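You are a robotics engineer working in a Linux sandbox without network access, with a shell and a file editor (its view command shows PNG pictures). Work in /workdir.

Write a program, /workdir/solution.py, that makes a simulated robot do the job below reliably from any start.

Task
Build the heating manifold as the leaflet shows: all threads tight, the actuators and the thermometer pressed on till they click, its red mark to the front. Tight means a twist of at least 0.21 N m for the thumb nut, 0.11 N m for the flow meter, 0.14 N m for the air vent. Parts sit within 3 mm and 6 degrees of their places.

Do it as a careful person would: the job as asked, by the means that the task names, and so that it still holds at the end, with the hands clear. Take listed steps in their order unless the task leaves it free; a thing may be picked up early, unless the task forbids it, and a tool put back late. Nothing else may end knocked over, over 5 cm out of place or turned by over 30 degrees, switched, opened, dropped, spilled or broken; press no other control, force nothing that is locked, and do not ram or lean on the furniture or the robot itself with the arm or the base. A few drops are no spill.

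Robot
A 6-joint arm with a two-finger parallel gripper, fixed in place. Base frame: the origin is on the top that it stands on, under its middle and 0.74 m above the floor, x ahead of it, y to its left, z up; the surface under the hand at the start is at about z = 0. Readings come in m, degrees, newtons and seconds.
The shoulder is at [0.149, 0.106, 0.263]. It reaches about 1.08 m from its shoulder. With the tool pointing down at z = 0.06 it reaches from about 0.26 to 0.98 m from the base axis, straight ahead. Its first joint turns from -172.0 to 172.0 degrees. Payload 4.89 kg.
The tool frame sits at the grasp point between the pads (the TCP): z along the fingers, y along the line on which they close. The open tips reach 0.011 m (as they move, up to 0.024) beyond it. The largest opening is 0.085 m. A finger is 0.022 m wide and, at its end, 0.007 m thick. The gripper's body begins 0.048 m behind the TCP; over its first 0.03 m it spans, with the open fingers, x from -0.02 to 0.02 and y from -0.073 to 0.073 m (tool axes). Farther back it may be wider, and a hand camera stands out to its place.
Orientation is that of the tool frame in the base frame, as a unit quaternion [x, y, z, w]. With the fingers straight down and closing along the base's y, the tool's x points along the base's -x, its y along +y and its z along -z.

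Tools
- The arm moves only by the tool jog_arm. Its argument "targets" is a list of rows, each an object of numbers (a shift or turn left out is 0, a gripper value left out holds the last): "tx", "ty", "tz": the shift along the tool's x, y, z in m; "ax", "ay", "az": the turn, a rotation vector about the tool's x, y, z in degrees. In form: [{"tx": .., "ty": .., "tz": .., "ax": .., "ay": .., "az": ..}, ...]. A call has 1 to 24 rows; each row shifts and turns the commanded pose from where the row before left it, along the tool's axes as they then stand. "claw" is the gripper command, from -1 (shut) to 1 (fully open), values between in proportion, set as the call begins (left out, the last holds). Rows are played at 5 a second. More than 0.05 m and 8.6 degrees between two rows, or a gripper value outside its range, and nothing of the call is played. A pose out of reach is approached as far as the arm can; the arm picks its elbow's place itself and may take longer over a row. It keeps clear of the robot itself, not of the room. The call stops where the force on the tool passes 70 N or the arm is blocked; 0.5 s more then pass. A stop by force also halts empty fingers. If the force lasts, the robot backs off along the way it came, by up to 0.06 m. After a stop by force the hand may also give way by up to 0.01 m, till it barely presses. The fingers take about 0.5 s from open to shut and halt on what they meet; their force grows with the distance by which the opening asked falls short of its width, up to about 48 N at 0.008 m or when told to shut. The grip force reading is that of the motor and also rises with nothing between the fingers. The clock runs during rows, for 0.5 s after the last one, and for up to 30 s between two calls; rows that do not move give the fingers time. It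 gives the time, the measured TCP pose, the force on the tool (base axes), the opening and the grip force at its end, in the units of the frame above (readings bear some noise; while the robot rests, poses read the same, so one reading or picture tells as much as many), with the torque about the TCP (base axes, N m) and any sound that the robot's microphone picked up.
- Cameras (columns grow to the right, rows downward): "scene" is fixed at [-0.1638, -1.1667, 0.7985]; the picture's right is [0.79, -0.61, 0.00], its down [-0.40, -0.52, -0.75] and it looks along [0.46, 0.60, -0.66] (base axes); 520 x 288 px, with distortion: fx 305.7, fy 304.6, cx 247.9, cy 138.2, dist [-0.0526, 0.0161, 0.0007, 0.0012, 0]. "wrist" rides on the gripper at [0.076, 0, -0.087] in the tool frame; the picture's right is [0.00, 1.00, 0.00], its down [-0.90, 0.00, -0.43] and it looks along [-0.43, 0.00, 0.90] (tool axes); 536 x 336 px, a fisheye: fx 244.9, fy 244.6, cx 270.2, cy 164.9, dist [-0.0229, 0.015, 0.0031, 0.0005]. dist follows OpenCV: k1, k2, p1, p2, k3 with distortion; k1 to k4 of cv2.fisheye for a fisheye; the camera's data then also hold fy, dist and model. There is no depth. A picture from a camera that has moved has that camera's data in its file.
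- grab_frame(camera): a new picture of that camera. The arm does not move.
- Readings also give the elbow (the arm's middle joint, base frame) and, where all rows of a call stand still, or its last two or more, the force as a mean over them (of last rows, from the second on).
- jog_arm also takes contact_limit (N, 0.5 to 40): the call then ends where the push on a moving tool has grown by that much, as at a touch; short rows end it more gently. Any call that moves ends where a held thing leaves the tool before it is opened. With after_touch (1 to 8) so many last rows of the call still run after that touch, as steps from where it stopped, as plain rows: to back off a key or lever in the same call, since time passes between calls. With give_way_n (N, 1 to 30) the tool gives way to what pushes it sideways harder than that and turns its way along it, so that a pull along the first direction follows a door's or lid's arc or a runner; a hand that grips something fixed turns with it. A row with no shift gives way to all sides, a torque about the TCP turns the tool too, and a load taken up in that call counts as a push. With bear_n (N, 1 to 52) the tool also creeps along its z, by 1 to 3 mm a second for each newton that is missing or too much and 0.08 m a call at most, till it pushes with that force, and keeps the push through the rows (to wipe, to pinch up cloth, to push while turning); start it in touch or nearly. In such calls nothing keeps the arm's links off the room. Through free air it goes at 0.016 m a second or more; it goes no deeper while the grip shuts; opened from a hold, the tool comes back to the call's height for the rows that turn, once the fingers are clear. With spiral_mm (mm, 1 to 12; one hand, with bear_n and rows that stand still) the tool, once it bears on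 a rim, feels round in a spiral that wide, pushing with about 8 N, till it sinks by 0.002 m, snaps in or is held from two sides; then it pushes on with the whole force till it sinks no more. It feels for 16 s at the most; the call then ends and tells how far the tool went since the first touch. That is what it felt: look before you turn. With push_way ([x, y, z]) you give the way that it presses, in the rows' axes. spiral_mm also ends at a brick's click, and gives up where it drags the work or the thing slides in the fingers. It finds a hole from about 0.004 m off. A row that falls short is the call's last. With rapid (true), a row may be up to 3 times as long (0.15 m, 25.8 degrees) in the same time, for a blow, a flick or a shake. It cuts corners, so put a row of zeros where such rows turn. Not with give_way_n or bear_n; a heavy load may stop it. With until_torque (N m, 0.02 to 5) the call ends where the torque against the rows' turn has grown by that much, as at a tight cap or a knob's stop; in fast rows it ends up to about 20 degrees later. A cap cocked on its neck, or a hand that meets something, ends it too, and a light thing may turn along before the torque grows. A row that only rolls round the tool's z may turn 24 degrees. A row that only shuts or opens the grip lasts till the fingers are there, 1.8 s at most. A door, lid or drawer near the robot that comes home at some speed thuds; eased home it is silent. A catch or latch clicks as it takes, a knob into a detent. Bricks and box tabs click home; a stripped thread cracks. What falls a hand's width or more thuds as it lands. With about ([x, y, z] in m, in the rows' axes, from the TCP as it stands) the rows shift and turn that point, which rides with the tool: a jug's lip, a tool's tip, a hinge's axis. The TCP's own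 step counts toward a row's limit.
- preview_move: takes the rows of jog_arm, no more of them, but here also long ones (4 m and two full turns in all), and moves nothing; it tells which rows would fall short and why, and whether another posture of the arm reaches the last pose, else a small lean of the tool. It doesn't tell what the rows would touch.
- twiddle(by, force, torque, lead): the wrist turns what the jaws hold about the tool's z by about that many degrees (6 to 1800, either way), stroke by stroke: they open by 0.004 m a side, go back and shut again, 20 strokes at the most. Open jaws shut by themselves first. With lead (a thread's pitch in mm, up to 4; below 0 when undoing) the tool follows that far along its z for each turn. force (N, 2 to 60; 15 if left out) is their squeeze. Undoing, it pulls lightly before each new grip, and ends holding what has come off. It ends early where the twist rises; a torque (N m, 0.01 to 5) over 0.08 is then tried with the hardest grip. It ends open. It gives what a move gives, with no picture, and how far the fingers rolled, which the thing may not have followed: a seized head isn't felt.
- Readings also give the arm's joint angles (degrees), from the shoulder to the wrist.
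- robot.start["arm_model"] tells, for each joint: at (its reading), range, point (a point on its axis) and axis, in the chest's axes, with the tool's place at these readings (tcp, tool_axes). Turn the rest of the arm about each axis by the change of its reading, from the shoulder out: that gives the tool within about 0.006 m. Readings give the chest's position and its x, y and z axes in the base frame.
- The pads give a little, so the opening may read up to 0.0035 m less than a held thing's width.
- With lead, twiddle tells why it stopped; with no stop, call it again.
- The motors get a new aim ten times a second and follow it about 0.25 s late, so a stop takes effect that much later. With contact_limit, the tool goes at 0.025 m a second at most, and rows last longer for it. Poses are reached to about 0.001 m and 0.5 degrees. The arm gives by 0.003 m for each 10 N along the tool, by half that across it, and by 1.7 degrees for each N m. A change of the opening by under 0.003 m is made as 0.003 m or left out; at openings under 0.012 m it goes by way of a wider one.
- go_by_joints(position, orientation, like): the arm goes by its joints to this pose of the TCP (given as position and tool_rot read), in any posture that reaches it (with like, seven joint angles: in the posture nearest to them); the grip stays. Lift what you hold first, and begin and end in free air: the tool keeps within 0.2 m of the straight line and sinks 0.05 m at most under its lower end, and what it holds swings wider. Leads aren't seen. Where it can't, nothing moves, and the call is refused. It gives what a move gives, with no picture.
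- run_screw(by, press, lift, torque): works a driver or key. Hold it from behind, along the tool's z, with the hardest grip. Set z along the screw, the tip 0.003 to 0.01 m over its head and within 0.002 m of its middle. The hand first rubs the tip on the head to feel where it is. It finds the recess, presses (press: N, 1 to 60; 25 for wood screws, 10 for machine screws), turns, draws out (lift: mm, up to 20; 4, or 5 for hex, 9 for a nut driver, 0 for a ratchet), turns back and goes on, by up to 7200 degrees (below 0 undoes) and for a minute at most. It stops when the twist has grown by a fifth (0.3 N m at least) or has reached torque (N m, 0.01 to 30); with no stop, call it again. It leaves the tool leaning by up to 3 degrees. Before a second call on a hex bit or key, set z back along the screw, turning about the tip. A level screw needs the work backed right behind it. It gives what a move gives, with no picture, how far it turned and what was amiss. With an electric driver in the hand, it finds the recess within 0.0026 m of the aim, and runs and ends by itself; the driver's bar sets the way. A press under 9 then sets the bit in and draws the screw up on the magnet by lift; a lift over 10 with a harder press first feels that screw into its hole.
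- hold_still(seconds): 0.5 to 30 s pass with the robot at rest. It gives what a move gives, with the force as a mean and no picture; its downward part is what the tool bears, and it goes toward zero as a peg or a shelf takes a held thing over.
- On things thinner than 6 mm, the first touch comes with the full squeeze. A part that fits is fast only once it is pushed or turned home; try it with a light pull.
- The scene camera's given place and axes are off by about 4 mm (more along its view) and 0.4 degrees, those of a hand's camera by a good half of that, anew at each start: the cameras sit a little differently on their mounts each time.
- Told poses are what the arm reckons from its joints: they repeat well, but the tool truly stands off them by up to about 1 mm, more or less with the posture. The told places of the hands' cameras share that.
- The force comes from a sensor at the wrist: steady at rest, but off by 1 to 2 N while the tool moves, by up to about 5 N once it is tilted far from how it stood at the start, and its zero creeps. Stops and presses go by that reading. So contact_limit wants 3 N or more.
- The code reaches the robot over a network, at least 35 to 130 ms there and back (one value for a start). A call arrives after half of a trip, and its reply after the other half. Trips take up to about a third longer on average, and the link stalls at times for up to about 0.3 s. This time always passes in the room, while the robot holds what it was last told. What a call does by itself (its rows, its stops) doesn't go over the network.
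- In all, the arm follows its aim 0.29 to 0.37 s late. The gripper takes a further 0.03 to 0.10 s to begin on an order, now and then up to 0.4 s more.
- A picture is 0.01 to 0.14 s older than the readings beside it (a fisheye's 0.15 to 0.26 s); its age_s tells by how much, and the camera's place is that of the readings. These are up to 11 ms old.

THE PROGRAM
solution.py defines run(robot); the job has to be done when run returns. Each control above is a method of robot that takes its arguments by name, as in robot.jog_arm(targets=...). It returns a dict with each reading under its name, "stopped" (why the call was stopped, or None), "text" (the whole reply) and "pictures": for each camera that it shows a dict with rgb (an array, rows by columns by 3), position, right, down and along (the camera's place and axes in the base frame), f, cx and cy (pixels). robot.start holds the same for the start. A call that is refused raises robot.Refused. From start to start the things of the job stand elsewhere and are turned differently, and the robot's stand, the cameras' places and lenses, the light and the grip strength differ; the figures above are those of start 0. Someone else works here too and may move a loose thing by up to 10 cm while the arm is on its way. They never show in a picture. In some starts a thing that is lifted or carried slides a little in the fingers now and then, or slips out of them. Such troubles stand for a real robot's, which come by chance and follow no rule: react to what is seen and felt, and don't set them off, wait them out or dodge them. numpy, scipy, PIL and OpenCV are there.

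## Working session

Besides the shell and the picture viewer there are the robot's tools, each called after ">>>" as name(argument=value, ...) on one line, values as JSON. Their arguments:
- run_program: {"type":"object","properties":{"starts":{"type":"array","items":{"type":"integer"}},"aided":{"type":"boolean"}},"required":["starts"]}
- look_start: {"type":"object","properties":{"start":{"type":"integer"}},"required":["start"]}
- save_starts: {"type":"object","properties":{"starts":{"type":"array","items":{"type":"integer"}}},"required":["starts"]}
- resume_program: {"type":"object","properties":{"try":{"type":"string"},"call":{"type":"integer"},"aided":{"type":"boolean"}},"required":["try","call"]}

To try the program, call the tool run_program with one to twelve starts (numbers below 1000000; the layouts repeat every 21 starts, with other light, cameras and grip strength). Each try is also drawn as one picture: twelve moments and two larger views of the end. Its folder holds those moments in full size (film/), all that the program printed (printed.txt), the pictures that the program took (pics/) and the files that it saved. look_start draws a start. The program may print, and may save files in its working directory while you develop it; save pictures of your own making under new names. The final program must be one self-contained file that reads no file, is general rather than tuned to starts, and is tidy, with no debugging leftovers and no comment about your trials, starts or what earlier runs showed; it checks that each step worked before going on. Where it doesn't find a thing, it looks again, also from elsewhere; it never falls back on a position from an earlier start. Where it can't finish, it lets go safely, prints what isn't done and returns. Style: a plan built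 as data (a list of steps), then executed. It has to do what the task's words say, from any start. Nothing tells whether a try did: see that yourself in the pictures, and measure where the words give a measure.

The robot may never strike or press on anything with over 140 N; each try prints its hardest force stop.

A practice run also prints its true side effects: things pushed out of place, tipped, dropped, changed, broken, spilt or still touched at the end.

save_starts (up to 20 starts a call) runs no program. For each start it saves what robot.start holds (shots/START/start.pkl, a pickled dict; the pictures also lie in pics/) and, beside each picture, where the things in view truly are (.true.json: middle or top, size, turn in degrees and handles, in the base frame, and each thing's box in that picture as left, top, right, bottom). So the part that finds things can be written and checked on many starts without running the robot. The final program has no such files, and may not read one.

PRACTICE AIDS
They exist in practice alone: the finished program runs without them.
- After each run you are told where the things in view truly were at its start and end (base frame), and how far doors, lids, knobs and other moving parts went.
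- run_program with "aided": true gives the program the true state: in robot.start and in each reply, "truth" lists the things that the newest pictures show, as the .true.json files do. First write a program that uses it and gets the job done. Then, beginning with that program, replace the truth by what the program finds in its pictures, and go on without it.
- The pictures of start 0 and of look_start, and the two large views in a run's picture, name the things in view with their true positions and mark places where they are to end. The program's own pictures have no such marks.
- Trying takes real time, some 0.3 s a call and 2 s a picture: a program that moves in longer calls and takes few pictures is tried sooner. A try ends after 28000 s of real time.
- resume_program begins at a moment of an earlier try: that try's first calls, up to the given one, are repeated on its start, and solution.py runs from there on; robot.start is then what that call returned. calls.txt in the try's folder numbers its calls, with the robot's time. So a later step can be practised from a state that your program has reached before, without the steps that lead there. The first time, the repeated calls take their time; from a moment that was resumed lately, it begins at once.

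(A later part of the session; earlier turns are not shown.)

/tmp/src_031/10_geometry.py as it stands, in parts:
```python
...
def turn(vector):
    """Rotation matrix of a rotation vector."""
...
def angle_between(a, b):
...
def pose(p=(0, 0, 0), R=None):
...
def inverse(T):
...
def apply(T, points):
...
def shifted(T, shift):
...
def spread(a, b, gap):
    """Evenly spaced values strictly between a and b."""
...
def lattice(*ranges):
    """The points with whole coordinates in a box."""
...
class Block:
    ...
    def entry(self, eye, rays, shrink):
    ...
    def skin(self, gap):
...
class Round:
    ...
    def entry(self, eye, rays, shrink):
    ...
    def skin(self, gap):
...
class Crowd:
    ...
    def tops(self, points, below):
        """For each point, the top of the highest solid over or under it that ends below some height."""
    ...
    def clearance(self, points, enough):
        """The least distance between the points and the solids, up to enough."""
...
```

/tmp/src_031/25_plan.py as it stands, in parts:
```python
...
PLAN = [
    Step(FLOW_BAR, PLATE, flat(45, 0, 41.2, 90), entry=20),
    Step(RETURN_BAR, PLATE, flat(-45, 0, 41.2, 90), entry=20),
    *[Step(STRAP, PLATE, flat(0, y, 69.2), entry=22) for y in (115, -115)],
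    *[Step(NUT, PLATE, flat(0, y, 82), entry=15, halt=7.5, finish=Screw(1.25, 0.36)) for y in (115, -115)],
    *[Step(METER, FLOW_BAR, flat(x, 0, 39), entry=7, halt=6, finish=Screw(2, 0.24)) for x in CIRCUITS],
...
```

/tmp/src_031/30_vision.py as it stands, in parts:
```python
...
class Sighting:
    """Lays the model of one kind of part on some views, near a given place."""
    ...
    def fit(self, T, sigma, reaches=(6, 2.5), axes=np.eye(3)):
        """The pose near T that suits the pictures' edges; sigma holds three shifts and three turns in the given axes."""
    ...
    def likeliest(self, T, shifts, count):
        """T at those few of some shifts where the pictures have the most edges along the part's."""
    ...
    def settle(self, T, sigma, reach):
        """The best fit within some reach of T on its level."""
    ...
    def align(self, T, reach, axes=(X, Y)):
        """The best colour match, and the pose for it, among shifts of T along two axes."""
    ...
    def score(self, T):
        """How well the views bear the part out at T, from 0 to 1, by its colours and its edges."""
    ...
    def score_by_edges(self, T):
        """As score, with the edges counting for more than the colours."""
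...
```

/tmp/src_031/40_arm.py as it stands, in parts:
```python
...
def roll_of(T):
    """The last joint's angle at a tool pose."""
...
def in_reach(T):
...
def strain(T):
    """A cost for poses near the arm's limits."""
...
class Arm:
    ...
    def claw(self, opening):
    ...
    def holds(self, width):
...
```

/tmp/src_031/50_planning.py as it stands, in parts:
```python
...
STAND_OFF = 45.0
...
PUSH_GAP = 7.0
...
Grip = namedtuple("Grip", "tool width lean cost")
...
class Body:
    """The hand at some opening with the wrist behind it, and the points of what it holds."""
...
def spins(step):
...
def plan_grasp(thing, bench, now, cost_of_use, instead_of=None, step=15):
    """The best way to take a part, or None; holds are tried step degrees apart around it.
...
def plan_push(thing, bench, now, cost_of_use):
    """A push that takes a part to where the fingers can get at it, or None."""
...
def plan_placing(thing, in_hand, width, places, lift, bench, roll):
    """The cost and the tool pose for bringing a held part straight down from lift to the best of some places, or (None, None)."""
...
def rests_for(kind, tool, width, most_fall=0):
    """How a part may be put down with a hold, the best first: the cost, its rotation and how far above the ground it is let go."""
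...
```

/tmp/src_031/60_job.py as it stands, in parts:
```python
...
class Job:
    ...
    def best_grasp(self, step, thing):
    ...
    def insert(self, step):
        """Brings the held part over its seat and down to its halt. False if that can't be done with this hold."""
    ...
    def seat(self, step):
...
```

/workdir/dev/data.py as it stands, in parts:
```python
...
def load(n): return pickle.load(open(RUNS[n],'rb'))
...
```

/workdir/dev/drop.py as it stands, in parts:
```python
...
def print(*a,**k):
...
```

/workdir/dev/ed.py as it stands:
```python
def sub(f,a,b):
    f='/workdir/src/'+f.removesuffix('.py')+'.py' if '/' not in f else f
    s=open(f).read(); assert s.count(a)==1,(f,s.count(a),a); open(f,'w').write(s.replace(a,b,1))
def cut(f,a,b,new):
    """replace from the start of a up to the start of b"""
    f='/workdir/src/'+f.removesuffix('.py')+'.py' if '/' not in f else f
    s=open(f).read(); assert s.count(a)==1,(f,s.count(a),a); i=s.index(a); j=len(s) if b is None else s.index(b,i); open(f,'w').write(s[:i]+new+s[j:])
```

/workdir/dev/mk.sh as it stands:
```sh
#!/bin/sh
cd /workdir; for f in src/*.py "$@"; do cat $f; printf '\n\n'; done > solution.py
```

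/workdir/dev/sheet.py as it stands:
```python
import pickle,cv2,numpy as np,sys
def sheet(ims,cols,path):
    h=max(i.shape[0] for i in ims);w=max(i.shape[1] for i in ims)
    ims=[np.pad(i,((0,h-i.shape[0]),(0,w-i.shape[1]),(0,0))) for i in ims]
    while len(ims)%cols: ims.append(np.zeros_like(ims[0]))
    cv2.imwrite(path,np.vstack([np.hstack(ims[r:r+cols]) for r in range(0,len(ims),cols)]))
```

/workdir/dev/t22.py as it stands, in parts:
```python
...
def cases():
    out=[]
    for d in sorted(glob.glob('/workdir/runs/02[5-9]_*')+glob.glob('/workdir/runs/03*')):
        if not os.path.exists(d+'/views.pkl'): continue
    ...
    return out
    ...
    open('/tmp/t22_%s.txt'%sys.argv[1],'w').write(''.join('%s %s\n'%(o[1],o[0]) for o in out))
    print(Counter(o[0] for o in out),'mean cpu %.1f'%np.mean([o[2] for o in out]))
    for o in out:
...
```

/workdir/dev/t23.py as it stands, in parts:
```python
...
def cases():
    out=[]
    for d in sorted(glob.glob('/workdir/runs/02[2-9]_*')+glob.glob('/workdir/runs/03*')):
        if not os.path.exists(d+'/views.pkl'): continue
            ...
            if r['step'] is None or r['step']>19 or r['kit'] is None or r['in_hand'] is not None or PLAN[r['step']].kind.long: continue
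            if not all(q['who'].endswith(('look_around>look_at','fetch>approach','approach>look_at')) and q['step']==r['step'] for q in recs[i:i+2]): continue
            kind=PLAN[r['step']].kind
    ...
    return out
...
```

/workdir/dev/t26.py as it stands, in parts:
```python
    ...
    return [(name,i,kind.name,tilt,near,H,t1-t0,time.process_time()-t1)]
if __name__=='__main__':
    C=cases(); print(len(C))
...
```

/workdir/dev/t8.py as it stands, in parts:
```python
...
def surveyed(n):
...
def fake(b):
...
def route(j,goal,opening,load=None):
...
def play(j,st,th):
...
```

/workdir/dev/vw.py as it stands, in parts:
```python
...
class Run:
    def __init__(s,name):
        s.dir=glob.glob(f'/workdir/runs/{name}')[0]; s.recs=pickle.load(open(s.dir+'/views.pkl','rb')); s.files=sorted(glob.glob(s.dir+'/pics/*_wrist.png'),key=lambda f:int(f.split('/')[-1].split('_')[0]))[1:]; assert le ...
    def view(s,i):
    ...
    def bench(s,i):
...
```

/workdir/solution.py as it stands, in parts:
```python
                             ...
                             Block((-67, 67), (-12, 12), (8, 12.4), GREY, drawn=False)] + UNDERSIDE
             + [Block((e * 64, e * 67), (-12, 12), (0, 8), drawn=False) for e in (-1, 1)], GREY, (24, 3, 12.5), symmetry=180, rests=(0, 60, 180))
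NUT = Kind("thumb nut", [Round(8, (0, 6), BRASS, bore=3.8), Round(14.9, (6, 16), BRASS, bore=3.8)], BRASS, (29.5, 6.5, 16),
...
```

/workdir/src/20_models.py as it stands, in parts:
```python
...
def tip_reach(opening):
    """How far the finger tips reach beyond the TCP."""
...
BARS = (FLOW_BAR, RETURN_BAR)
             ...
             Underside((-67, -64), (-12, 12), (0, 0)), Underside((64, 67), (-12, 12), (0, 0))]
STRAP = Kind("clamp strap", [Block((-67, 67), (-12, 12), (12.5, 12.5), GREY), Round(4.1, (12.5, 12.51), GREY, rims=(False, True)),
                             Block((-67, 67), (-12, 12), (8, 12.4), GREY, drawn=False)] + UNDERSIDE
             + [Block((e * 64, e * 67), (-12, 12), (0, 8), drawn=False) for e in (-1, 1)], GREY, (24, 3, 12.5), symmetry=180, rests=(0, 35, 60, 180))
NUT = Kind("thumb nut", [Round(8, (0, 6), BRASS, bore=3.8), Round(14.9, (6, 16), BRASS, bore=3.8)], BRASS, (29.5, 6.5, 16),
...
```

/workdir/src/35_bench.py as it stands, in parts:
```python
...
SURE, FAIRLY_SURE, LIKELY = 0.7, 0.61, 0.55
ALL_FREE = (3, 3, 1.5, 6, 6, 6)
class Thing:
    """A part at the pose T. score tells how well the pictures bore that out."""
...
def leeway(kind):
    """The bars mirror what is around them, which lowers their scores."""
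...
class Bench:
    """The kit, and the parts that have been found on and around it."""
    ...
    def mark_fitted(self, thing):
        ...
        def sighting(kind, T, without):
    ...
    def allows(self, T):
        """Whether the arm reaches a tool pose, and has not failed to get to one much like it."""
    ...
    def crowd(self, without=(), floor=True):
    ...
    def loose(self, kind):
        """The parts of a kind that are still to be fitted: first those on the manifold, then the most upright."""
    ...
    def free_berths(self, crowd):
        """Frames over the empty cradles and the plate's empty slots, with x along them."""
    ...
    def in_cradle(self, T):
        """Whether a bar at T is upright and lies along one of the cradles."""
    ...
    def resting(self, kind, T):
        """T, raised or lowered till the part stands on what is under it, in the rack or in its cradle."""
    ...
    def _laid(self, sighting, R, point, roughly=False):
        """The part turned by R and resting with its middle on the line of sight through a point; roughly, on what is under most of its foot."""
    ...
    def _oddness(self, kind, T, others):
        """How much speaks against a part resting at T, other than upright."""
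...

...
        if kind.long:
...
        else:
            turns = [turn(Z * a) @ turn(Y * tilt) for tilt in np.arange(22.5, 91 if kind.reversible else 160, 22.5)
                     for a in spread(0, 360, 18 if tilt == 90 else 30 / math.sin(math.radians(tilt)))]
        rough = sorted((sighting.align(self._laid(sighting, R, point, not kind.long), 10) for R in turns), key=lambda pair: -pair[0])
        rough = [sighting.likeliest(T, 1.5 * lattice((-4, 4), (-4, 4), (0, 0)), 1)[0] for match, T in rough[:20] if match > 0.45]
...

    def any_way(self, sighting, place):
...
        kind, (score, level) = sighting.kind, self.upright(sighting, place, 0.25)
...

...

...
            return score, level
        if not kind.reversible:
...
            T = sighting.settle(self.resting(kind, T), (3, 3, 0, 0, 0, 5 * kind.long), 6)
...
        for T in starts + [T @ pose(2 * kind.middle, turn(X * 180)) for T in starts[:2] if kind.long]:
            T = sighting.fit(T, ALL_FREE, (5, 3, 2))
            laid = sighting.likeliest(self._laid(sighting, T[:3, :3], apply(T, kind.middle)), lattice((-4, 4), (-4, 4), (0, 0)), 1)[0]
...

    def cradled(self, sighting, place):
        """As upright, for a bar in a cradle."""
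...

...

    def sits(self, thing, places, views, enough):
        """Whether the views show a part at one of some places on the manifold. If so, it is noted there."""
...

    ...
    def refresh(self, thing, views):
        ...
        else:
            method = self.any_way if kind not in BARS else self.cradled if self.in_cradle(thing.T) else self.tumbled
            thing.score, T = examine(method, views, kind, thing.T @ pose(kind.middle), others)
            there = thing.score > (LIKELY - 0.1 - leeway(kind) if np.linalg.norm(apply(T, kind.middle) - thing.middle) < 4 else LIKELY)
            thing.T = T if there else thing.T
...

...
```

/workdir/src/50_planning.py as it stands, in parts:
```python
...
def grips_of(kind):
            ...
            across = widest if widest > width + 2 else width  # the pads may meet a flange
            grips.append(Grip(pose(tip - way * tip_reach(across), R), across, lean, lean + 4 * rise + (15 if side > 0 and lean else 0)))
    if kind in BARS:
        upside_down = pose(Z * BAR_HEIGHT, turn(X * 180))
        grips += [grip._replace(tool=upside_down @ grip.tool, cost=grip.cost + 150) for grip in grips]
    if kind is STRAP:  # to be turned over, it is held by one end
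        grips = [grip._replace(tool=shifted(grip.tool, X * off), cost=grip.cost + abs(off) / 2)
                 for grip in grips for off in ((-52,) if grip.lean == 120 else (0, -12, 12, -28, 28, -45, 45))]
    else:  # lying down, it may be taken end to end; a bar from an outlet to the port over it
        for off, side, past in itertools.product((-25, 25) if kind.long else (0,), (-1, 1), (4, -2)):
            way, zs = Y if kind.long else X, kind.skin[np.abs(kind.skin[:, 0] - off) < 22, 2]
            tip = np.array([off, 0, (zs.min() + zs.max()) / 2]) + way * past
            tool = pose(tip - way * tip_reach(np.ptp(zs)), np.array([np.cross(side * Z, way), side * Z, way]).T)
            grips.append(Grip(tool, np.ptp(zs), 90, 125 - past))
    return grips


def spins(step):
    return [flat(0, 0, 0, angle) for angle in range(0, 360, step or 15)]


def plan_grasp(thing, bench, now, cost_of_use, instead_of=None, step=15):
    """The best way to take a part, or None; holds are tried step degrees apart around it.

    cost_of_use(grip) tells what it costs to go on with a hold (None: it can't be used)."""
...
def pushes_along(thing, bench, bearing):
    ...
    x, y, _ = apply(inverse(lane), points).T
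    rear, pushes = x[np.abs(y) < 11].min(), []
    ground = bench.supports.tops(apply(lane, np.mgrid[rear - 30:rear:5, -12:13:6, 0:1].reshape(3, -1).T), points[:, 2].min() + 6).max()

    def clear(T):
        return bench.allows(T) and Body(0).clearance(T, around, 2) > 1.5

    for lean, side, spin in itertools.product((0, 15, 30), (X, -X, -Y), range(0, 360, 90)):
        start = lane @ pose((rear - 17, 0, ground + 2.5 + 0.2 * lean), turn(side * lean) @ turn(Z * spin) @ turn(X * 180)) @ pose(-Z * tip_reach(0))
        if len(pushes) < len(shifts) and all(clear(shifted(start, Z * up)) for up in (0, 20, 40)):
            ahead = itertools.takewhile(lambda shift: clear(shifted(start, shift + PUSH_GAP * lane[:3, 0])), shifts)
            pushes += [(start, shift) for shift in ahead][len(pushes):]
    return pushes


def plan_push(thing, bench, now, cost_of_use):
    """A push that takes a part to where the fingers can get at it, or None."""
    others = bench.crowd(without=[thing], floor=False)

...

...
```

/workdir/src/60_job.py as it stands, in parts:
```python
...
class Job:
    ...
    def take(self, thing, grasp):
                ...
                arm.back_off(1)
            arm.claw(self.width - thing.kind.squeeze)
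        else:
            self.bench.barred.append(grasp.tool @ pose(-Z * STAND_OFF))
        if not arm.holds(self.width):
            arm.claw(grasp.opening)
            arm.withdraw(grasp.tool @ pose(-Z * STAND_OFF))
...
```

```bash
cd /workdir; cp -r src /tmp/src_031; cat > /tmp/p.py <<'E'
import sys; sys.path.insert(0,'dev')
from ed import *
cut('35_bench','    def any_way(','    def cradled(','''    def _rough_poses(self, sighting, level, point):
        """The few tilted poses around a point that suit a part best at a glance."""
        kind = sighting.kind
        if kind.long:
            turns = [level[:3, :3] @ turn(v * side) for v in (Y * 6, Y * 14, X * 15, X * 35, X * 65, X * 90) for side in (-1, 1)]
        else:
            turns = [turn(Z * a) @ turn(Y * tilt) for tilt in np.arange(22.5, 91 if kind.reversible else 160, 22.5)
                     for a in spread(0, 360, 18 if tilt == 90 else 30 / math.sin(math.radians(tilt)))]
        rough = sorted((sighting.align(self._laid(sighting, R, point, not kind.long), 10) for R in turns), key=lambda pair: -pair[0])
        rough = [sighting.likeliest(T, 1.5 * lattice((-4, 4), (-4, 4), (0, 0)), 1)[0] for match, T in rough[:20] if match > 0.45]
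        return sorted(rough, key=sighting.score)[-5:]

    def any_way(self, sighting, place):
        """As upright, for a part that may lie any way up, perhaps as place is turned."""
        kind, (score, level) = sighting.kind, self.upright(sighting, place, 0.25)
        middle, found = pose(kind.middle), []

        def note(T, doubt=None):
            doubt = self._oddness(kind, T, sighting.others) if doubt is None else doubt
            found.append((sighting.score_by_edges(T) - doubt, doubt, T))

        if score <= 0.3 * kind.long:
            return score, level
        if not kind.reversible:
            T = sighting.align(self._laid(sighting, level[:3, :3] @ turn(Y * 180), place[:3, 3]), 12)[1]
            T = sighting.settle(self.resting(kind, T), (3, 3, 0, 0, 0, 5 * kind.long), 6)
            note(sighting.fit(self.resting(kind, T), (3, 3, 0, 0, 0, 5 * kind.long), (2.5,)), 0)
        starts = [level, place @ inverse(middle)] + self._rough_poses(sighting, level, (place + level @ middle)[:3, 3] / 2)
        for T in starts + [T @ pose(2 * kind.middle, turn(X * 180)) for T in starts[:2] if kind.long]:
            T = sighting.fit(T, ALL_FREE, (5, 3, 2))
            laid = sighting.likeliest(self._laid(sighting, T[:3, :3], apply(T, kind.middle)), lattice((-4, 4), (-4, 4), (0, 0)), 1)[0]
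            note(sighting.fit(T, ALL_FREE, (3, 2)))
            note(sighting.fit(laid, (3, 3, 0.3, 6, 6, 6), (3, 2)))
        leaders = []
        for merit, _, T in sorted(found, key=lambda entry: -entry[0]):
            if merit > 0.35 and not any(np.linalg.norm((T - L) @ middle[:, 3]) < 2 and angle_between(T[:3, 2], L[:3, 2]) < 8 for L in leaders):
                leaders.append(T)
        for T, way in itertools.product(leaders[:3], (0 * X, X, -X, Y, -Y)):  # a fit may have caught on the wrong one of two close edges
            T = T @ middle @ pose(R=turn(way * (9, 2 if kind.long else 9, 0))) @ inverse(middle)
            note(sighting.fit(sighting.likeliest(T, lattice((-3, 3), (-3, 3), (-3, 3)), 1)[0], ALL_FREE, (3, 2)))
        note(level, sighting.score(level) - score)
        _, doubt, T = max(found, key=lambda entry: entry[0])
        return sighting.score(T) - doubt, T @ pose(2 * kind.middle, turn(Y * 180)) if kind.reversible and T[2, 2] < 0 else T

''')
sub('20_models','rests=(0, 60, 180))','rests=(0, 35, 60, 180))')
E
python /tmp/p.py; cd dev; export OMP_NUM_THREADS=1 OPENBLAS_NUM_THREADS=1; cat > t27.py <<'E'
# benchmark: refresh of straps, replayed on the recorded approach views
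from vw import *
import glob, multiprocessing as mp
def cases():
    out=[]
    for d in sorted(glob.glob('/workdir/runs/02[6-9]_*')+glob.glob('/workdir/runs/03*')):
        if not os.path.exists(d+'/views.pkl'): continue
        recs=pickle.load(open(d+'/views.pkl','rb')); seen=[]
        for i,r in enumerate(recs):
            if r['step'] not in (2,3) or r['in_hand'] is not None or not r['who'].endswith(('fetch>approach','approach>look_at')): continue
            aim=apply(r['tool'],(0,0,70)); c=[t for t in r['truth'] if t['name']=='clamp strap']; mine=[T for n,T,f,h in r['things'] if n=='clamp strap' and not f]
            if not c or not mine: continue
            T=min(mine,key=lambda T:np.linalg.norm(T[:3,3]-aim)); t=min(c,key=lambda t:np.linalg.norm(np.array(t['centre'])*1000-T[:3,3])); c=np.array(t['centre'])*1000
            if np.linalg.norm(c-T[:3,3])>25 or sum(np.linalg.norm(c-s)<3 for s in seen)>=(1 if t['tilt']<2 else 3): continue
            q=recs[i-1]; two=q['step']==r['step'] and q['who'].endswith(('fetch>approach','approach>look_at')) and any(np.linalg.norm(np.array(u['centre'])*1000-c)<1.5 for u in q['truth'])
            seen.append(c); out.append((d.split('/')[-1],[i-1,i][1-two:],c,t['tilt'],T))
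    return out
def one(c):
    name,ii,mid,tilt,T=c
    try: R=Run(name)
    except AssertionError: return None
    b=R.bench(ii[-1]); th=min(b.loose(STRAP),key=lambda t:np.linalg.norm(t.T-T)); t0=time.process_time(); ok=b.refresh(th,[R.view(i) for i in ii])
    d=np.linalg.norm(th.middle-mid); good=ok and d<5 and abs(th.tilt-tilt)<(4 if min(tilt,180-tilt)<15 else 12)
    return good,len(ii),'%s %s t%d: %s %.2f d%.0f t%.0f'%(name.replace('start',''),ii,tilt,ok,th.score,d,th.tilt),time.process_time()-t0
if __name__=='__main__':
    with mp.Pool(2) as p: out=[o for o in p.map(one,cases(),1) if o]
    print(Counter((o[1],bool(o[0])) for o in out),'cpu %.1f'%np.mean([o[3] for o in out]))
    for o in out:
        if not o[0]: print(o[2])
E
timeout 280 python t27.py > /tmp/old.txt; ./mk.sh; timeout 290 python t27.py > /tmp/new.txt; paste /tmp/old.txt /tmp/new.txt | column -t -s$'\t'
```

```text
bash: column: command not found
```

```bash
cd /workdir; grep -c _rough_poses src/35_bench.py solution.py; echo OLD; cat /tmp/old.txt; echo NEW; cat /tmp/new.txt
```

```text
src/35_bench.py:2
solution.py:2
OLD
Counter({(2, True): 109, (1, True): 103, (1, False): 13, (2, False): 7}) cpu 1.4
026_43 [39] t0: True 0.70 d20 t0
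026_43 [39, 40] t0: True 0.69 d8 t3
026_44 [32, 33] t12: True 0.77 d1 t16
026_44 [33, 34] t12: True 0.74 d0 t16
026_48 [28] t14: True 0.55 d25 t10
026_48 [28, 29] t14: True 0.55 d19 t8
026_48 [32] t14: False 0.48 d18 t0
026_51 [26] t5: True 0.70 d5 t0
026_51 [39] t180: True 0.71 d1 t173
028_55 [26] t0: True 0.77 d1 t7
029_72 [35] t5: True 0.71 d6 t0
030_76 [47] t5: True 0.77 d5 t0
030_76 [60] t171: True 0.71 d3 t14
030_78 [43, 44] t5: True 0.75 d1 t10
030_78 [51, 52] t180: True 0.79 d1 t176
030_78 [62] t0: True 0.68 d20 t19
031_86 [37, 38] t69: True 0.52 d2 t53
031_93 [44] t162: True 0.72 d4 t0
031_93 [46] t166: True 0.73 d2 t174
031_93 [50] t180: False 0.55 d16 t0
NEW
Counter({(2, True): 109, (1, True): 103, (1, False): 13, (2, False): 7}) cpu 1.4
026_43 [39] t0: True 0.70 d20 t0
026_43 [39, 40] t0: True 0.69 d8 t3
026_44 [32, 33] t12: True 0.77 d1 t16
026_44 [33, 34] t12: True 0.74 d0 t16
026_48 [28] t14: True 0.55 d25 t10
026_48 [28, 29] t14: True 0.55 d19 t8
026_48 [32] t14: False 0.48 d18 t0
026_51 [26] t5: True 0.70 d5 t0
026_51 [39] t180: True 0.71 d1 t173
028_55 [26] t0: True 0.77 d1 t7
029_72 [35] t5: True 0.71 d6 t0
030_76 [47] t5: True 0.77 d5 t0
030_76 [60] t171: True 0.71 d3 t14
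030_78 [43, 44] t5: True 0.75 d1 t10
030_78 [51, 52] t180: True 0.79 d1 t176
030_78 [62] t0: True 0.68 d20 t19
031_86 [37, 38] t69: True 0.52 d2 t53
031_93 [44] t162: True 0.72 d4 t0
031_93 [46] t166: True 0.73 d2 t174
031_93 [50] t180: False 0.55 d16 t0
```

```bash
cd /workdir/dev; grep -n "src\|solution" lib.py data.py t2.py | head
```

```text
lib.py:2:for _f in sorted(glob.glob('/workdir/src/*.py')): exec(compile(open(_f).read(),_f,'exec'))
```

```bash
cd /workdir/dev; export OMP_NUM_THREADS=1 OPENBLAS_NUM_THREADS=1; sed -i "s|glob.glob('/workdir/src/\*.py')|glob.glob(__import__('os').environ.get('SRC','/workdir/src')+'/*.py')|" lib.py; SRC=/tmp/src_031 timeout 280 python t27.py; timeout 290 python t23.py | head -40
```

```text
Counter({(2, True): 106, (1, True): 98, (1, False): 18, (2, False): 10}) cpu 1.0
026_40 [20] t5: True 0.79 d5 t10
026_40 [22, 23] t0: True 0.79 d0 t7
026_40 [27] t5: True 0.76 d1 t9
026_43 [39] t0: True 0.70 d20 t0
026_43 [39, 40] t0: True 0.69 d8 t3
026_44 [32] t12: True 0.81 d6 t9
026_44 [32, 33] t12: True 0.77 d1 t16
026_44 [33, 34] t12: True 0.74 d0 t16
026_48 [28] t14: True 0.55 d18 t0
026_48 [28, 29] t14: False 0.53 d18 t0
026_48 [32] t14: False 0.48 d18 t0
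026_51 [26] t5: True 0.70 d5 t0
026_51 [39] t180: True 0.71 d7 t180
028_55 [26] t0: True 0.77 d1 t7
029_72 [28, 29] t5: True 0.63 d3 t13
029_72 [35] t5: True 0.71 d6 t0
030_76 [47] t5: True 0.77 d5 t0
030_76 [60] t171: True 0.71 d2 t17
030_78 [43, 44] t5: True 0.75 d1 t10
030_78 [54] t180: True 0.79 d7 t0
030_78 [62] t0: True 0.67 d20 t19
031_86 [36] t51: True 0.65 d5 t0
031_86 [36, 37] t51: True 0.55 d5 t0
031_86 [37, 38] t69: True 0.48 d7 t0
031_93 [44] t162: True 0.72 d4 t0
031_93 [46] t166: True 0.73 d4 t175
031_93 [47, 48] t166: True 0.64 d4 t0
031_93 [50] t180: False 0.41 d16 t0
open Counter({'ok': 131, 'bad': 7})
near Counter({'ok': 98, 'bad': 10})
mean cpu 1.47
025_26  86 adapter [   7 -115   98] t32 | 0.58 d60 t166 | 0.47 d1 t160
025_34  45 thumb n [ 111 -255   20] t180 | 0.65 d1 t0 | 0.60 d1 t25
026_47  67 flow me [ 16 -35  48] t16 | 0.64 d1 t18 | 0.49 d17 t17
026_47 164 adapter [ -6 -65  34] t180 | 0.66 d2 t173 | 0.68 d12 t180
026_47 164 adapter [-11 -65  22] t0 | 0.73 d8 t151 | 0.70 d5 t180
026_48 167 adapter [  -4 -165   35] t137 | 0.64 d0 t136 | 0.50 d9 t138
026_51  55 flow me [ 15 -57  47] t2 | 0.65 d10 t26 | 0.57 d4 t27
030_74  47 thumb n [ 178 -301   13] t57 | 0.74 d3 t41 | 0.75 d1 t57
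030_78  72 thumb n [128  89  20] t180 | 0.71 d3 t25 | 0.70 d3 t25
030_80  41 thumb n [ 114 -338   22] t173 | 0.70 d2 t0 | 0.71 d2 t0
031_87  46 thumb n [  23 -161   22] t171 | 0.71 d1 t167 | 0.71 d3 t36
```

```bash
cd /workdir; cat > /tmp/p.py <<'E'
import sys; sys.path.insert(0,'dev')
from ed import *
sub('50_planning','''            grips.append(Grip(pose(tip - way * tip_reach(across), R), across, lean, lean + 4 * rise + (15 if side > 0 and lean else 0)))
''','''            cost = lean + 4 * rise + 15 * (side > 0 and lean > 0) + 100 * (60 < lean < 120 and rise > 3)  # so shallow a hold slides off a round
            grips.append(Grip(pose(tip - way * tip_reach(across), R), across, lean, cost))
''')
cut('50_planning','    if kind is STRAP:  # to be turned over','def spins(','''    if kind is STRAP:  # to be turned over, it is held by one end
        grips = [grip._replace(tool=shifted(grip.tool, X * off), cost=grip.cost + abs(off) / 2)
                 for grip in grips for off in ((-52,) if grip.lean == 120 else (0, -12, 12, -28, 28, -45, 45))]
    return grips + pinches_of(kind)


def pinches_of(kind):
    """The ways to hold a part that lies on its side from foot to top: a bar from an outlet to the port over it."""
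    radius, grips = kind.hold[0] / 2, []
    offs, ways = ((-25, 25), (Y, -Y)) if kind.long else ((0,), (X,))
    for off, way, past, side in itertools.product(offs, ways, (4, -2) + (5 - radius,) * (kind not in BARS and radius > 12), (-1, 1)):
        zs = kind.skin[(np.abs(kind.skin[:, 0] - off) < 22) & (kind.skin @ way < past + 0.5), 2]
        tip = np.array([off, 0, (zs.min() + zs.max()) / 2]) + way * past
        tool = pose(tip - way * tip_reach(np.ptp(zs)), np.array([np.cross(side * Z, way), side * Z, way]).T)
        grips.append(Grip(tool, np.ptp(zs), 90, 125 - past))
    return grips


''')
cut('50_planning','    rear, pushes = x[','def plan_push(','''    rear, pushes = x[np.abs(y) < 11].min(), []
    behind = apply(lane, np.mgrid[rear - 30:rear:5, -12:13:6, 0:1].reshape(3, -1).T)
    grounds = sorted({bench.supports.tops(behind, below).max() for below in (points[:, 2].min() + 6, points[:, 2].max() - 8)})

    def clear(T):
        return bench.allows(T) and Body(0).clearance(T, around, 2) > 1.5

    for ground, lean, side, spin in itertools.product(grounds, (0, 15, 30), (X, -X, -Y), range(0, 360, 90)):
        start = lane @ pose((rear - 17, 0, ground + 2.5 + 0.2 * lean), turn(side * lean) @ turn(Z * spin) @ turn(X * 180)) @ pose(-Z * tip_reach(0))
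        if len(pushes) < len(shifts) and all(clear(shifted(start, Z * up)) for up in (0, 20, 40)):
            ahead = itertools.takewhile(lambda shift: clear(shifted(start, shift + PUSH_GAP * lane[:3, 0])), shifts)
            pushes += [(start, shift) for shift in ahead][len(pushes):]
    return pushes


''')
sub('60_job','''            arm.claw(self.width - thing.kind.squeeze)
        else:
            self.bench.barred.append(grasp.tool @ pose(-Z * STAND_OFF))
        if not arm.holds(self.width):
''','''            arm.claw(self.width - thing.kind.squeeze)
        if not arm.holds(self.width):
            self.bench.barred.append(grasp.tool @ pose(-Z * STAND_OFF))
''')
E
python /tmp/p.py; cd dev; export OMP_NUM_THREADS=1 OPENBLAS_NUM_THREADS=1; cat > t28.py <<'E'
from t8 import *
from vw import Run
for a in sys.argv[1:]:
    name,i=a.split(':'); R=Run(name); i=int(i); b=R.bench(i); j=fake(b); j.setbacks=Counter(); st=PLAN[R.recs[i]['step']]; K=inverse(b.kit)
    th=min(b.loose(st.kind),key=lambda t:np.linalg.norm(t.middle-apply(R.recs[i]['tool'],Z*70))); t0=time.time(); gr=j.best_grasp(st,th)
    print(a,st.kind.name,np.round(apply(K,th.middle)),'t%.0f'%th.tilt,gr and 'l%d c%d u%d w%.0f gap %.1f way %s'%(gr.grip.lean,gr.grip.cost,gr.use,gr.grip.width,(gr.opening-gr.grip.width)/2,np.round((K@gr.tool)[:3,2],2)),end=' ')
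    if not gr:
        p=plan_push(th,b,j.arm.aim,functools.partial(j.cost_of_use,st,th)); print('push',p and [np.round(apply(K,p[0][:3,3])),np.round(K[:3,:3]@p[1])],end='')
        if p: th.T=shifted(th.T,p[1]); print(route(j,shifted(p[0],Z*40),0),end='')
    print('|',play(j,st,th),'%.0f s'%(time.time()-t0),flush=True)
E
timeout 550 python t28.py 031_start88:{44,45,46,47,48,55,56,57,64,66} 029_start67:{40,41,43} 025_start25:{38,41} 029_start68:{40,41,44} 031_start87:50 031_start86:95 031_start84:22
```

```text
031_start88:44 thumb nut [ 180. -223.   15.] t75 l90 c134 u108 w10 gap 7.0 way [ 0.25  0.07 -0.97] |  t75 l90 c134/108 rest t30 [225. 350.] 2 s
031_start88:45 thumb nut [ 183. -223.   15.] t66 l90 c134 u108 w10 gap 7.0 way [ 0.39  0.12 -0.91] |  t66 l90 c134/108 rest t30 [225. 350.] 2 s
031_start88:46 thumb nut [ 183. -223.   13.] t66 l90 c134 u108 w10 gap 7.0 way [ 0.41  0.09 -0.91] |  t66 l90 c134/108 rest t30 [  0. 250.] 2 s
031_start88:47 thumb nut [ 182. -223.   13.] t66 l90 c134 u108 w10 gap 7.0 way [ 0.39  0.12 -0.92] |  t66 l90 c134/108 rest t30 [225. 350.] 2 s
031_start88:48 thumb nut [ 182. -224.   13.] t66 l90 c134 u108 w10 gap 7.0 way [ 0.39  0.12 -0.91] |  t66 l90 c134/108 rest t30 [225. 350.] 2 s
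031_start88:55 thumb nut [ 189. -221.   16.] t91 None push [array([ 167., -197.,   41.]), array([  8., -13.,   0.])]|  t91 l105 c120/134 rest t60 [  0. 250.] 5 s
031_start88:56 thumb nut [ 188. -222.   14.] t90 None push [array([ 167., -198.,   41.]), array([  8., -13.,   0.])]|  t90 l105 c120/134 rest t60 [  0. 250.] 4 s
031_start88:57 thumb nut [ 188. -222.   15.] t90 None push [array([ 167., -198.,   41.]), array([  8., -13.,   0.])]|  t90 l105 c120/134 rest t60 [  0. 250.] 4 s
031_start88:64 thumb nut [ 187. -223.   15.] t89 None push [array([ 166., -194.,   42.]), array([  4., -14.,   0.])]|  t89 l90 c117/129 rest t60 [  0. 250.] 5 s
031_start88:66 thumb nut [ 188. -222.   15.] t90 None push [array([ 166., -197.,   41.]), array([  8., -13.,   0.])]|  t90 l105 c120/134 rest t60 [  0. 250.] 5 s
029_start67:40 thumb nut [ 180. -226.   14.] t65 l90 c134 u108 w10 gap 7.0 way [ 0.4   0.12 -0.91] |  t65 l90 c134/108 rest t30 [225. 350.] 1 s
029_start67:41 thumb nut [ 181. -225.   13.] t66 l90 c134 u108 w10 gap 7.0 way [ 0.39  0.12 -0.91] |  t66 l90 c134/108 rest t30 [225. 350.] 1 s
029_start67:43 thumb nut [ 180. -225.   14.] t65 l90 c134 u108 w10 gap 7.0 way [ 0.41  0.12 -0.9 ] |  t65 l90 c134/108 rest t30 [225. 350.] 2 s
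025_start25:38 thumb nut [ 180. -225.   14.] t66 l90 c134 u108 w10 gap 7.0 way [ 0.4   0.12 -0.91] |  t66 l90 c134/108 rest t30 [225. 350.] 1 s
025_start25:41 thumb nut [ 180. -226.   14.] t68 l90 c134 u108 w10 gap 7.0 way [ 0.37  0.11 -0.92] |  t68 l90 c134/108 rest t30 [225. 350.] 1 s
029_start68:40 thumb nut [ 185. -249.   12.] t46 l40 c46 u72 w30 gap 7.0 way [-0.03  0.16 -0.99] |  t46 l40 c46/72 rest t0 [  0. 250.] 1 s
029_start68:41 thumb nut [ 184. -248.   12.] t50 l60 c66 u78 w30 gap 4.0 way [ 0.4   0.39 -0.83] |  t50 l60 c66/78 rest t0 [  0. 250.] 1 s
029_start68:44 thumb nut [ 184. -248.   11.] t49 l50 c56 u75 w30 gap 2.5 way [ 0.18  0.28 -0.94] |  t49 l50 c56/75 rest t0 [  0. 250.] 1 s
031_start87:50 thumb nut [  23. -161.   24.] t162 None push None|  NONE t162 [  23. -161.   24.] 18 s
031_start86:95 flow meter [  89. -165.   25.] t85 None push None|  NONE t85 [  89. -165.   25.] 12 s
031_start84:22 return bar [-32.  26.  81.] t22 l0 c0 u0 w36 gap 7.0 way [-0.35 -0.11 -0.93] |  0 s
```

```bash
cd /workdir/dev; export OMP_NUM_THREADS=1 OPENBLAS_NUM_THREADS=1; cat > e.py <<'E'
from t8 import *
for n in (0,1,2,9):
  for k in (0,1):
    for roll,(x,y,a) in ((180,(98,167,35)),(180,(-100,180,0)),(90,(39,200,20))):
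        b=surveyed(n); j=fake(b); st=PLAN[k]
        for s in PLAN[:k]: th=b.loose(s.kind)[0]; th.T=j.seat(s); b.mark_fitted(th)
        th=b.loose(st.kind)[0]; R=turn(Z*a)@turn(X*roll); th.T=b.resting(th.kind,b.kit@pose(np.array([x,y,35])-R@th.kind.middle,R)); t0=time.time()
        print(n,st.kind.name,roll,(x,y,a),play(j,st,th),'%.0f s'%(time.time()-t0),flush=True)
E
timeout 280 python e.py > /tmp/a.txt & cat > t29.py <<'E'
# benchmark: refresh of tumbled bars, replayed on the recorded approach views
from vw import *
import glob, multiprocessing as mp
def cases():
    out=[]
    for d in sorted(glob.glob('/workdir/runs/02[5-9]_*')+glob.glob('/workdir/runs/03*')):
        if not os.path.exists(d+'/views.pkl'): continue
        recs=pickle.load(open(d+'/views.pkl','rb')); seen=[]
        for i,r in enumerate(recs):
            if r['step'] not in (0,1) or r['in_hand'] is not None or not r['who'].endswith(('fetch>approach','approach>look_at')): continue
            kind=PLAN[r['step']].kind; t=[t for t in r['truth'] if t['name']==kind.name]; T=[T for n,T,f,h in r['things'] if n==kind.name]
            if not t or not T or Bench(r['kit']).in_cradle(T[0]): continue
            t=t[0]; c=np.array(t['centre'])*1000; ii=[i]
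            while recs[ii[0]-1]['who'].endswith(('fetch>approach','approach>look_at')) and any(np.linalg.norm(np.array(u['centre'])*1000-c)<2 for u in recs[ii[0]-1]['truth']): ii.insert(0,ii[0]-1)
            if sum(np.linalg.norm(c-s)<3 for s in seen)<4: seen.append(c); out.append((d.split('/')[-1],ii,c,t['tilt']))
    return out
def one(c):
    name,ii,mid,tilt=c
    try: R=Run(name)
    except AssertionError: return None
    b=R.bench(ii[0]); th=b.loose(PLAN[R.recs[ii[0]]['step']].kind)[0]; t0=time.process_time(); d0=np.linalg.norm(apply(th.T,(10,0,16.9))-mid); t1=th.tilt
    V=[R.view(i) for i in ii]; ok=b.refresh(th,V)
    d=np.linalg.norm(apply(th.T,(10,0,16.9))-mid); good=ok and d<8 and abs(th.tilt-tilt)<8
    return good,len(ii),'%s %s t%d (was d%.0f t%.0f): %s %.2f d%.0f t%.0f'%(name.replace('start',''),ii,tilt,d0,t1,ok,th.score,d,th.tilt),time.process_time()-t0
if __name__=='__main__':
    with mp.Pool(2) as p: out=[o for o in p.map(one,cases(),1) if o]
    print(Counter((min(o[1],2),bool(o[0])) for o in out),'cpu %.1f'%np.mean([o[3] for o in out]))
    for o in out:
        if not o[0]: print(o[2])
E
timeout 500 python t29.py; wait; cat /tmp/a.txt | cut -c1-220
```

```text
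Counter({(2, True): 22, (1, True): 13, (1, False): 12, (2, False): 5}) cpu 5.0
028_57 [20, 21] t64 (was d3 t63): False 0.45 d3 t63
028_57 [20, 21, 22] t64 (was d3 t63): False 0.45 d3 t63
028_58 [16] t97 (was d1 t95): True 0.55 d4 t175
030_74 [16] t0 (was d1 t1): True 0.55 d5 t178
030_74 [16, 17, 18] t0 (was d1 t1): False 0.54 d1 t1
030_76 [20] t40 (was d2 t40): False 0.52 d2 t40
030_76 [23] t40 (was d3 t39): True 0.65 d20 t32
030_76 [24] t21 (was d6 t35): False 0.50 d6 t35
031_81 [22] t29 (was d4 t35): False 0.38 d4 t35
031_81 [38] t20 (was d6 t35): True 0.56 d5 t152
031_81 [38, 39] t20 (was d6 t35): False 0.53 d6 t35
031_84 [20] t22 (was d1 t23): True 0.66 d8 t157
031_84 [20, 21, 22] t22 (was d1 t23): True 0.67 d8 t157
031_85 [16] t178 (was d4 t178): True 0.56 d65 t178
031_85 [23] t178 (was d5 t178): False 0.50 d5 t178
031_85 [29] t178 (was d4 t178): False 0.50 d4 t178
031_88 [16] t90 (was d2 t90): True 0.57 d6 t176
0 flow bar 180 (98, 167, 35)  t180 l0 c150/199 rest t122 [-55.   0.] t122 l90 c121/112 rest t35 [-55.   0.] 4 s
0 flow bar 180 (-100, 180, 0)  t180 l0 c150/199 rest t122 [55. -0.] t122 l90 c121/112 rest t35 [55. -0.] 4 s
0 flow bar 90 (39, 200, 20)  t90 l90 c121/112 rest t35 [-55.   0.] t35 l20 c35/1 1 s
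0 return bar 180 (98, 167, 35)  t180 l0 c150/199 rest t122 [  7. 329.] t122 l90 c121/112 rest t35 [  7. 324.] t35 l6 c21/0 5 s
0 return bar 180 (-100, 180, 0)  t180 l0 c150/199 rest t122 [  7. 329.] t122 l90 c121/112 rest t35 [  7. 324.] t35 l6 c21/0 4 s
0 return bar 90 (39, 200, 20)  t90 l90 c121/112 rest t35 [  7. 244.] 0 s
1 flow bar 180 (98, 167, 35)  t180 l0 c150/199 rest t122 [-55.   0.] t122 l90 c121/112 rest t35 [-55.  -0.] 5 s
1 flow bar 180 (-100, 180, 0)  t180 l0 c150/199 rest t122 [55.  0.] t122 l90 c121/112 rest t35 [55.  0.] 2 s
1 flow bar 90 (39, 200, 20)  t90 l90 c121/112 rest t35 [-55.  -0.] 1 s
1 return bar 180 (98, 167, 35)  t180 l0 c150/199 NOREST 5 s
1 return bar 180 (-100, 180, 0)  t180 l0 c156/199 NOREST 4 s
1 return bar 90 (39, 200, 20)  t90 l90 c121/112 rest t35 [  7. 244.] 1 s
2 flow bar 180 (98, 167, 35)  t180 l0 c150/199 rest t122 [55.  0.] t122 l90 c121/112 rest t35 [55.  0.] 4 s
2 flow bar 180 (-100, 180, 0)  t180 l6 c156/199 rest t122 [55.  0.] t122 l90 c121/112 rest t35 [55.  0.] 3 s
2 flow bar 90 (39, 200, 20)  t90 l90 c121/112 rest t35 [-55.   0.] 1 s
2 return bar 180 (98, 167, 35)  t180 l0 c150/199 NOREST 6 s
2 return bar 180 (-100, 180, 0)  t180 l6 c156/199 rest t122 [  7. 239.] t122 l90 c121/112 rest t35 [  7. 324.] 4 s
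2 return bar 90 (39, 200, 20)  t90 l90 c121/112 rest t35 [  7. 244.] 1 s
9 flow bar 180 (98, 167, 35)  t180 l0 c150/199 rest t122 [-55.   0.] t122 l90 c121/112 rest t35 [-55.   0.] 6 s
9 flow bar 180 (-100, 180, 0)  t180 l0 c150/199 rest t122 [55.  0.] t122 l90 c121/112 rest t35 [55.  0.] 4 s
9 flow bar 90 (39, 200, 20)  t90 l90 c121/112 rest t35 [-45.   0.] 1 s
9 return bar 180 (98, 167, 35)  t180 l0 c150/199 rest t122 [  7. 240.] t122 l90 c121/112 rest t35 [  7. 324.] t35 l6 c21/0 5 s
9 return bar 180 (-100, 180, 0)  t180 l0 c150/199 rest t122 [  7. 240.] t122 l90 c121/112 rest t35 [  7. 324.] t35 l6 c21/0 4 s
9 return bar 90 (39, 200, 20)  t90 l90 c121/112 rest t35 [  7. 244.] 0 s
```

```bash
cd /workdir/dev; export OMP_NUM_THREADS=1 OPENBLAS_NUM_THREADS=1; cat > e.py <<'E'
from t29 import *
def two(c):
    name,ii,mid,tilt=c
    try: R=Run(name)
    except AssertionError: return None
    b=R.bench(ii[0]); th=b.loose(PLAN[R.recs[ii[0]]['step']].kind)[0]; V=[R.view(i) for i in ii]; s=Sighting(V,th.kind,th.T,b.crowd(without=[th],floor=False))
    if not s.views: return None
    def f(T): d=np.linalg.norm(apply(T,(10,0,16.9))-mid); t=angle_between(T[:3,2],Z); return '%.2f d%2.0f t%3.0f %s'%(s.score_by_edges(T),d,t,'ok ' if d<8 and abs(t-tilt)<8 else 'BAD')
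    P=s.fit(th.T,(3,3,3,6,6,6),(6,4,2)); G=b.tumbled(s,th.T@pose(th.kind.middle))[1]
    a,g=f(P),f(G)
    return ('BAD' in a+g or s.score_by_edges(P)<0.5),'%-7s n%d %3d t%3d | prior %s | global %s'%(name.replace('start',''),len(ii),ii[-1],tilt,a,g)
if __name__=='__main__':
    with mp.Pool(2) as p:
        for o in p.map(two,cases(),1):
            if o and o[0]: print(o[1])
E
timeout 500 python e.py
```

```text
028_57  n2  21 t 64 | prior 0.53 d 4 t 63 ok  | global 0.45 d18 t 64 BAD
028_57  n3  22 t 64 | prior 0.53 d 4 t 63 ok  | global 0.45 d11 t 64 BAD
028_58  n1  16 t 97 | prior 0.44 d 1 t 98 ok  | global 0.55 d 4 t175 BAD
028_58  n1  21 t 29 | prior 0.41 d 4 t 30 ok  | global 0.57 d 1 t 27 ok 
028_58  n2  22 t 29 | prior 0.35 d 0 t 40 BAD | global 0.57 d 1 t 29 ok 
028_58  n3  23 t 29 | prior 0.35 d 0 t 40 BAD | global 0.57 d 1 t 29 ok 
030_74  n1  16 t  0 | prior 0.54 d 1 t  0 ok  | global 0.55 d 5 t178 BAD
030_74  n3  18 t  0 | prior 0.53 d 1 t  0 ok  | global 0.54 d 5 t178 BAD
030_76  n1  20 t 40 | prior 0.58 d 3 t 38 ok  | global 0.52 d14 t 31 BAD
030_76  n1  23 t 40 | prior 0.59 d 4 t 37 ok  | global 0.65 d20 t 32 BAD
030_76  n1  24 t 21 | prior 0.29 d 5 t 38 BAD | global 0.50 d 6 t151 BAD
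030_78  n1  19 t 27 | prior 0.37 d 1 t 38 BAD | global 0.56 d 4 t 27 ok 
030_78  n2  20 t 27 | prior 0.42 d 1 t 38 BAD | global 0.62 d 1 t 27 ok 
030_78  n3  21 t 27 | prior 0.42 d 1 t 38 BAD | global 0.62 d 1 t 27 ok 
031_81  n1  16 t176 | prior 0.48 d 3 t174 ok  | global 0.48 d 3 t174 ok 
031_81  n2  17 t176 | prior 0.47 d 3 t175 ok  | global 0.46 d 3 t175 ok 
031_81  n3  18 t176 | prior 0.44 d 3 t176 ok  | global 0.44 d 3 t176 ok 
031_81  n1  19 t 90 | prior 0.25 d13 t125 BAD | global 0.48 d 4 t 90 ok 
031_81  n2  20 t 90 | prior 0.24 d14 t127 BAD | global 0.54 d 1 t 91 ok 
031_81  n3  21 t 90 | prior 0.24 d11 t126 BAD | global 0.59 d 2 t 89 ok 
031_81  n1  22 t 29 | prior 0.38 d 3 t 33 ok  | global 0.38 d15 t 29 BAD
031_81  n1  38 t 20 | prior 0.42 d 6 t 44 BAD | global 0.56 d 5 t152 BAD
031_81  n2  39 t 20 | prior 0.25 d 8 t 34 BAD | global 0.53 d 2 t 21 ok 
031_84  n1  20 t 22 | prior 0.65 d 3 t 23 ok  | global 0.66 d 8 t157 BAD
031_84  n3  22 t 22 | prior 0.65 d 3 t 23 ok  | global 0.67 d 8 t157 BAD
031_85  n1  16 t178 | prior 0.52 d 9 t179 BAD | global 0.56 d65 t178 BAD
031_85  n2  17 t178 | prior 0.45 d 6 t176 ok  | global 0.47 d 5 t175 ok 
031_85  n1  23 t178 | prior 0.49 d 9 t179 BAD | global 0.50 d 9 t178 BAD
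031_85  n1  29 t178 | prior 0.49 d 8 t179 BAD | global 0.50 d 9 t179 BAD
031_88  n1  16 t 90 | prior 0.55 d 3 t 90 ok  | global 0.57 d 6 t176 BAD
031_88  n1  19 t 29 | prior 0.46 d 4 t 32 ok  | global 0.67 d 3 t 28 ok 
031_88  n2  20 t 29 | prior 0.44 d 2 t 39 BAD | global 0.60 d 1 t 28 ok 
031_88  n3  21 t 29 | prior 0.44 d 2 t 39 BAD | global 0.60 d 1 t 28 ok 
```

```bash
cd /workdir; cat > /tmp/p.py <<'E'
import sys; sys.path.insert(0,'dev')
from ed import *
sub('35_bench','''    def sits(self''','''    def still_tumbled(self, sighting, place):
        """As tumbled, for a bar that was seen lying at place: it takes a clearly better fit to overrule that."""
        score, T = self.tumbled(sighting, place)
        kept = sighting.fit(place @ pose(-sighting.kind.middle), (3, 3, 3, 6, 6, 6), (6, 4, 2))
        return (score, T) if score > sighting.score_by_edges(kept) + 0.13 else (sighting.score_by_edges(kept), kept)

    def sits(self''')
sub('35_bench','else self.tumbled\n','else self.still_tumbled\n')
sub('35_bench','''there = thing.score > (LIKELY - 0.1 - leeway(kind) if np.linalg.norm(apply(T, kind.middle) - thing.middle) < 4 else LIKELY)''','''there = thing.score > LIKELY - leeway(kind) - 0.1 * (np.linalg.norm(apply(T, kind.middle) - thing.middle) < 4)''')
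E
python /tmp/p.py; cd dev; export OMP_NUM_THREADS=1 OPENBLAS_NUM_THREADS=1; cat > e.py <<'E'
from t8 import *
for n in (1,2):
    b=surveyed(n); j=fake(b); st=PLAN[1]
    for s in PLAN[:1]: th=b.loose(s.kind)[0]; th.T=j.seat(s); b.mark_fitted(th)
    th=b.loose(st.kind)[0]; kind=th.kind; R=turn(Z*35)@turn(X*180); th.T=b.resting(kind,b.kit@pose(np.array([98,167,35])-R@kind.middle,R)); use=functools.partial(j.cost_of_use,st,th)
    g=j.best_grasp(st,th); H=inverse(g.grip.tool); K=inverse(b.kit)
    for _,R,fall in rests_for(kind,g.grip.tool,36,6):
      for spot in b.free_berths(b.crowd(without=[th],floor=False)):
        for spin in spins(180):
            some=[spot@spin@pose(Y*off-R@kind.middle,R) for off in (0,-5,5,-10,10)]; P=shifted(min((b.resting(kind,T) for T in some),key=lambda T:round(T[2,3])),Z*fall); T=P@g.grip.tool
            c,T2=plan_placing(th,H,36,[P],30,b,0); gr=plan_grasp(Thing(kind,P),b,T,use,th)
            print(n,np.round(apply(K,spot[:3,3])),np.round((K@T)[:3,2],2),'inreach',in_reach(T),'roll %.0f'%roll_of(T),'strain %.0f'%strain(T),'clear %.0f'%Body(44).clearance(T,b.crowd(without=[th]),9),T2 is not None,gr and int(gr.use))
E
timeout 200 python e.py; timeout 350 python t29.py
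```

```text
1 [  7. 244.  62.] [ 0.    0.85 -0.53] inreach True roll 99 strain 0 clear -6 False 111
1 [  7. 244.  62.] [-0.   -0.85 -0.53] inreach True roll -48 strain 0 clear -10 False 111
1 [  7. 324.  62.] [ 0.    0.85 -0.53] inreach True roll 100 strain 0 clear 9 True 199
1 [  7. 324.  62.] [-0.   -0.85 -0.53] inreach True roll -23 strain 4 clear 9 False 111
1 [-45.   0.  70.] [-0.85  0.   -0.53] inreach True roll 48 strain 0 clear -15 False 111
1 [-45.   0.  70.] [ 0.85 -0.   -0.53] inreach False roll 149 strain 28 clear 9 False 200
1 [  7. 244.  62.] [-0.   -0.85 -0.53] inreach True roll 132 strain 0 clear -10 False 111
1 [  7. 244.  62.] [ 0.    0.85 -0.53] inreach True roll -81 strain 0 clear -6 False 111
1 [  7. 324.  62.] [-0.   -0.85 -0.53] inreach True roll 157 strain 4 clear 9 False 111
1 [  7. 324.  62.] [ 0.    0.85 -0.53] inreach True roll -80 strain 0 clear 9 True 199
1 [-45.   0.  70.] [ 0.85 -0.   -0.53] inreach False roll -31 strain 28 clear 9 False 200
1 [-45.   0.  70.] [-0.85  0.   -0.53] inreach True roll -132 strain 0 clear -15 False 111
2 [  7. 244.  62.] [ 0.    0.85 -0.53] inreach True roll -80 strain 0 clear -6 False 111
2 [  7. 244.  62.] [-0.   -0.85 -0.53] inreach True roll 146 strain 2 clear 8 True 111
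2 [  7. 324.  62.] [ 0.    0.85 -0.53] inreach True roll -78 strain 0 clear 9 True 199
2 [  7. 324.  62.] [-0.   -0.85 -0.53] inreach True roll 177 strain 4 clear 9 False 111
2 [-45.   0.  70.] [-0.85  0.   -0.53] inreach True roll -129 strain 0 clear -15 False 111
2 [-45.   0.  70.] [ 0.85 -0.   -0.53] inreach False roll -34 strain 38 clear 9 False None
2 [  7. 244.  62.] [-0.   -0.85 -0.53] inreach True roll -34 strain 2 clear 8 True 111
2 [  7. 244.  62.] [ 0.    0.85 -0.53] inreach True roll 100 strain 0 clear -6 False 111
2 [  7. 324.  62.] [-0.   -0.85 -0.53] inreach True roll -3 strain 4 clear 9 True 111
2 [  7. 324.  62.] [ 0.    0.85 -0.53] inreach True roll 102 strain 0 clear 9 True 199
2 [-45.   0.  70.] [ 0.85 -0.   -0.53] inreach False roll 146 strain 38 clear 9 False None
2 [-45.   0.  70.] [-0.85  0.   -0.53] inreach True roll 51 strain 0 clear -15 False 111
Counter({(2, True): 27, (1, True): 20, (1, False): 5}) cpu 6.6
030_76 [24] t21 (was d6 t35): True 0.50 d6 t151
031_81 [38] t20 (was d6 t35): True 0.56 d5 t152
031_85 [16] t178 (was d4 t178): True 0.52 d9 t179
031_85 [23] t178 (was d5 t178): True 0.49 d9 t179
031_85 [29] t178 (was d4 t178): True 0.49 d8 t179
```

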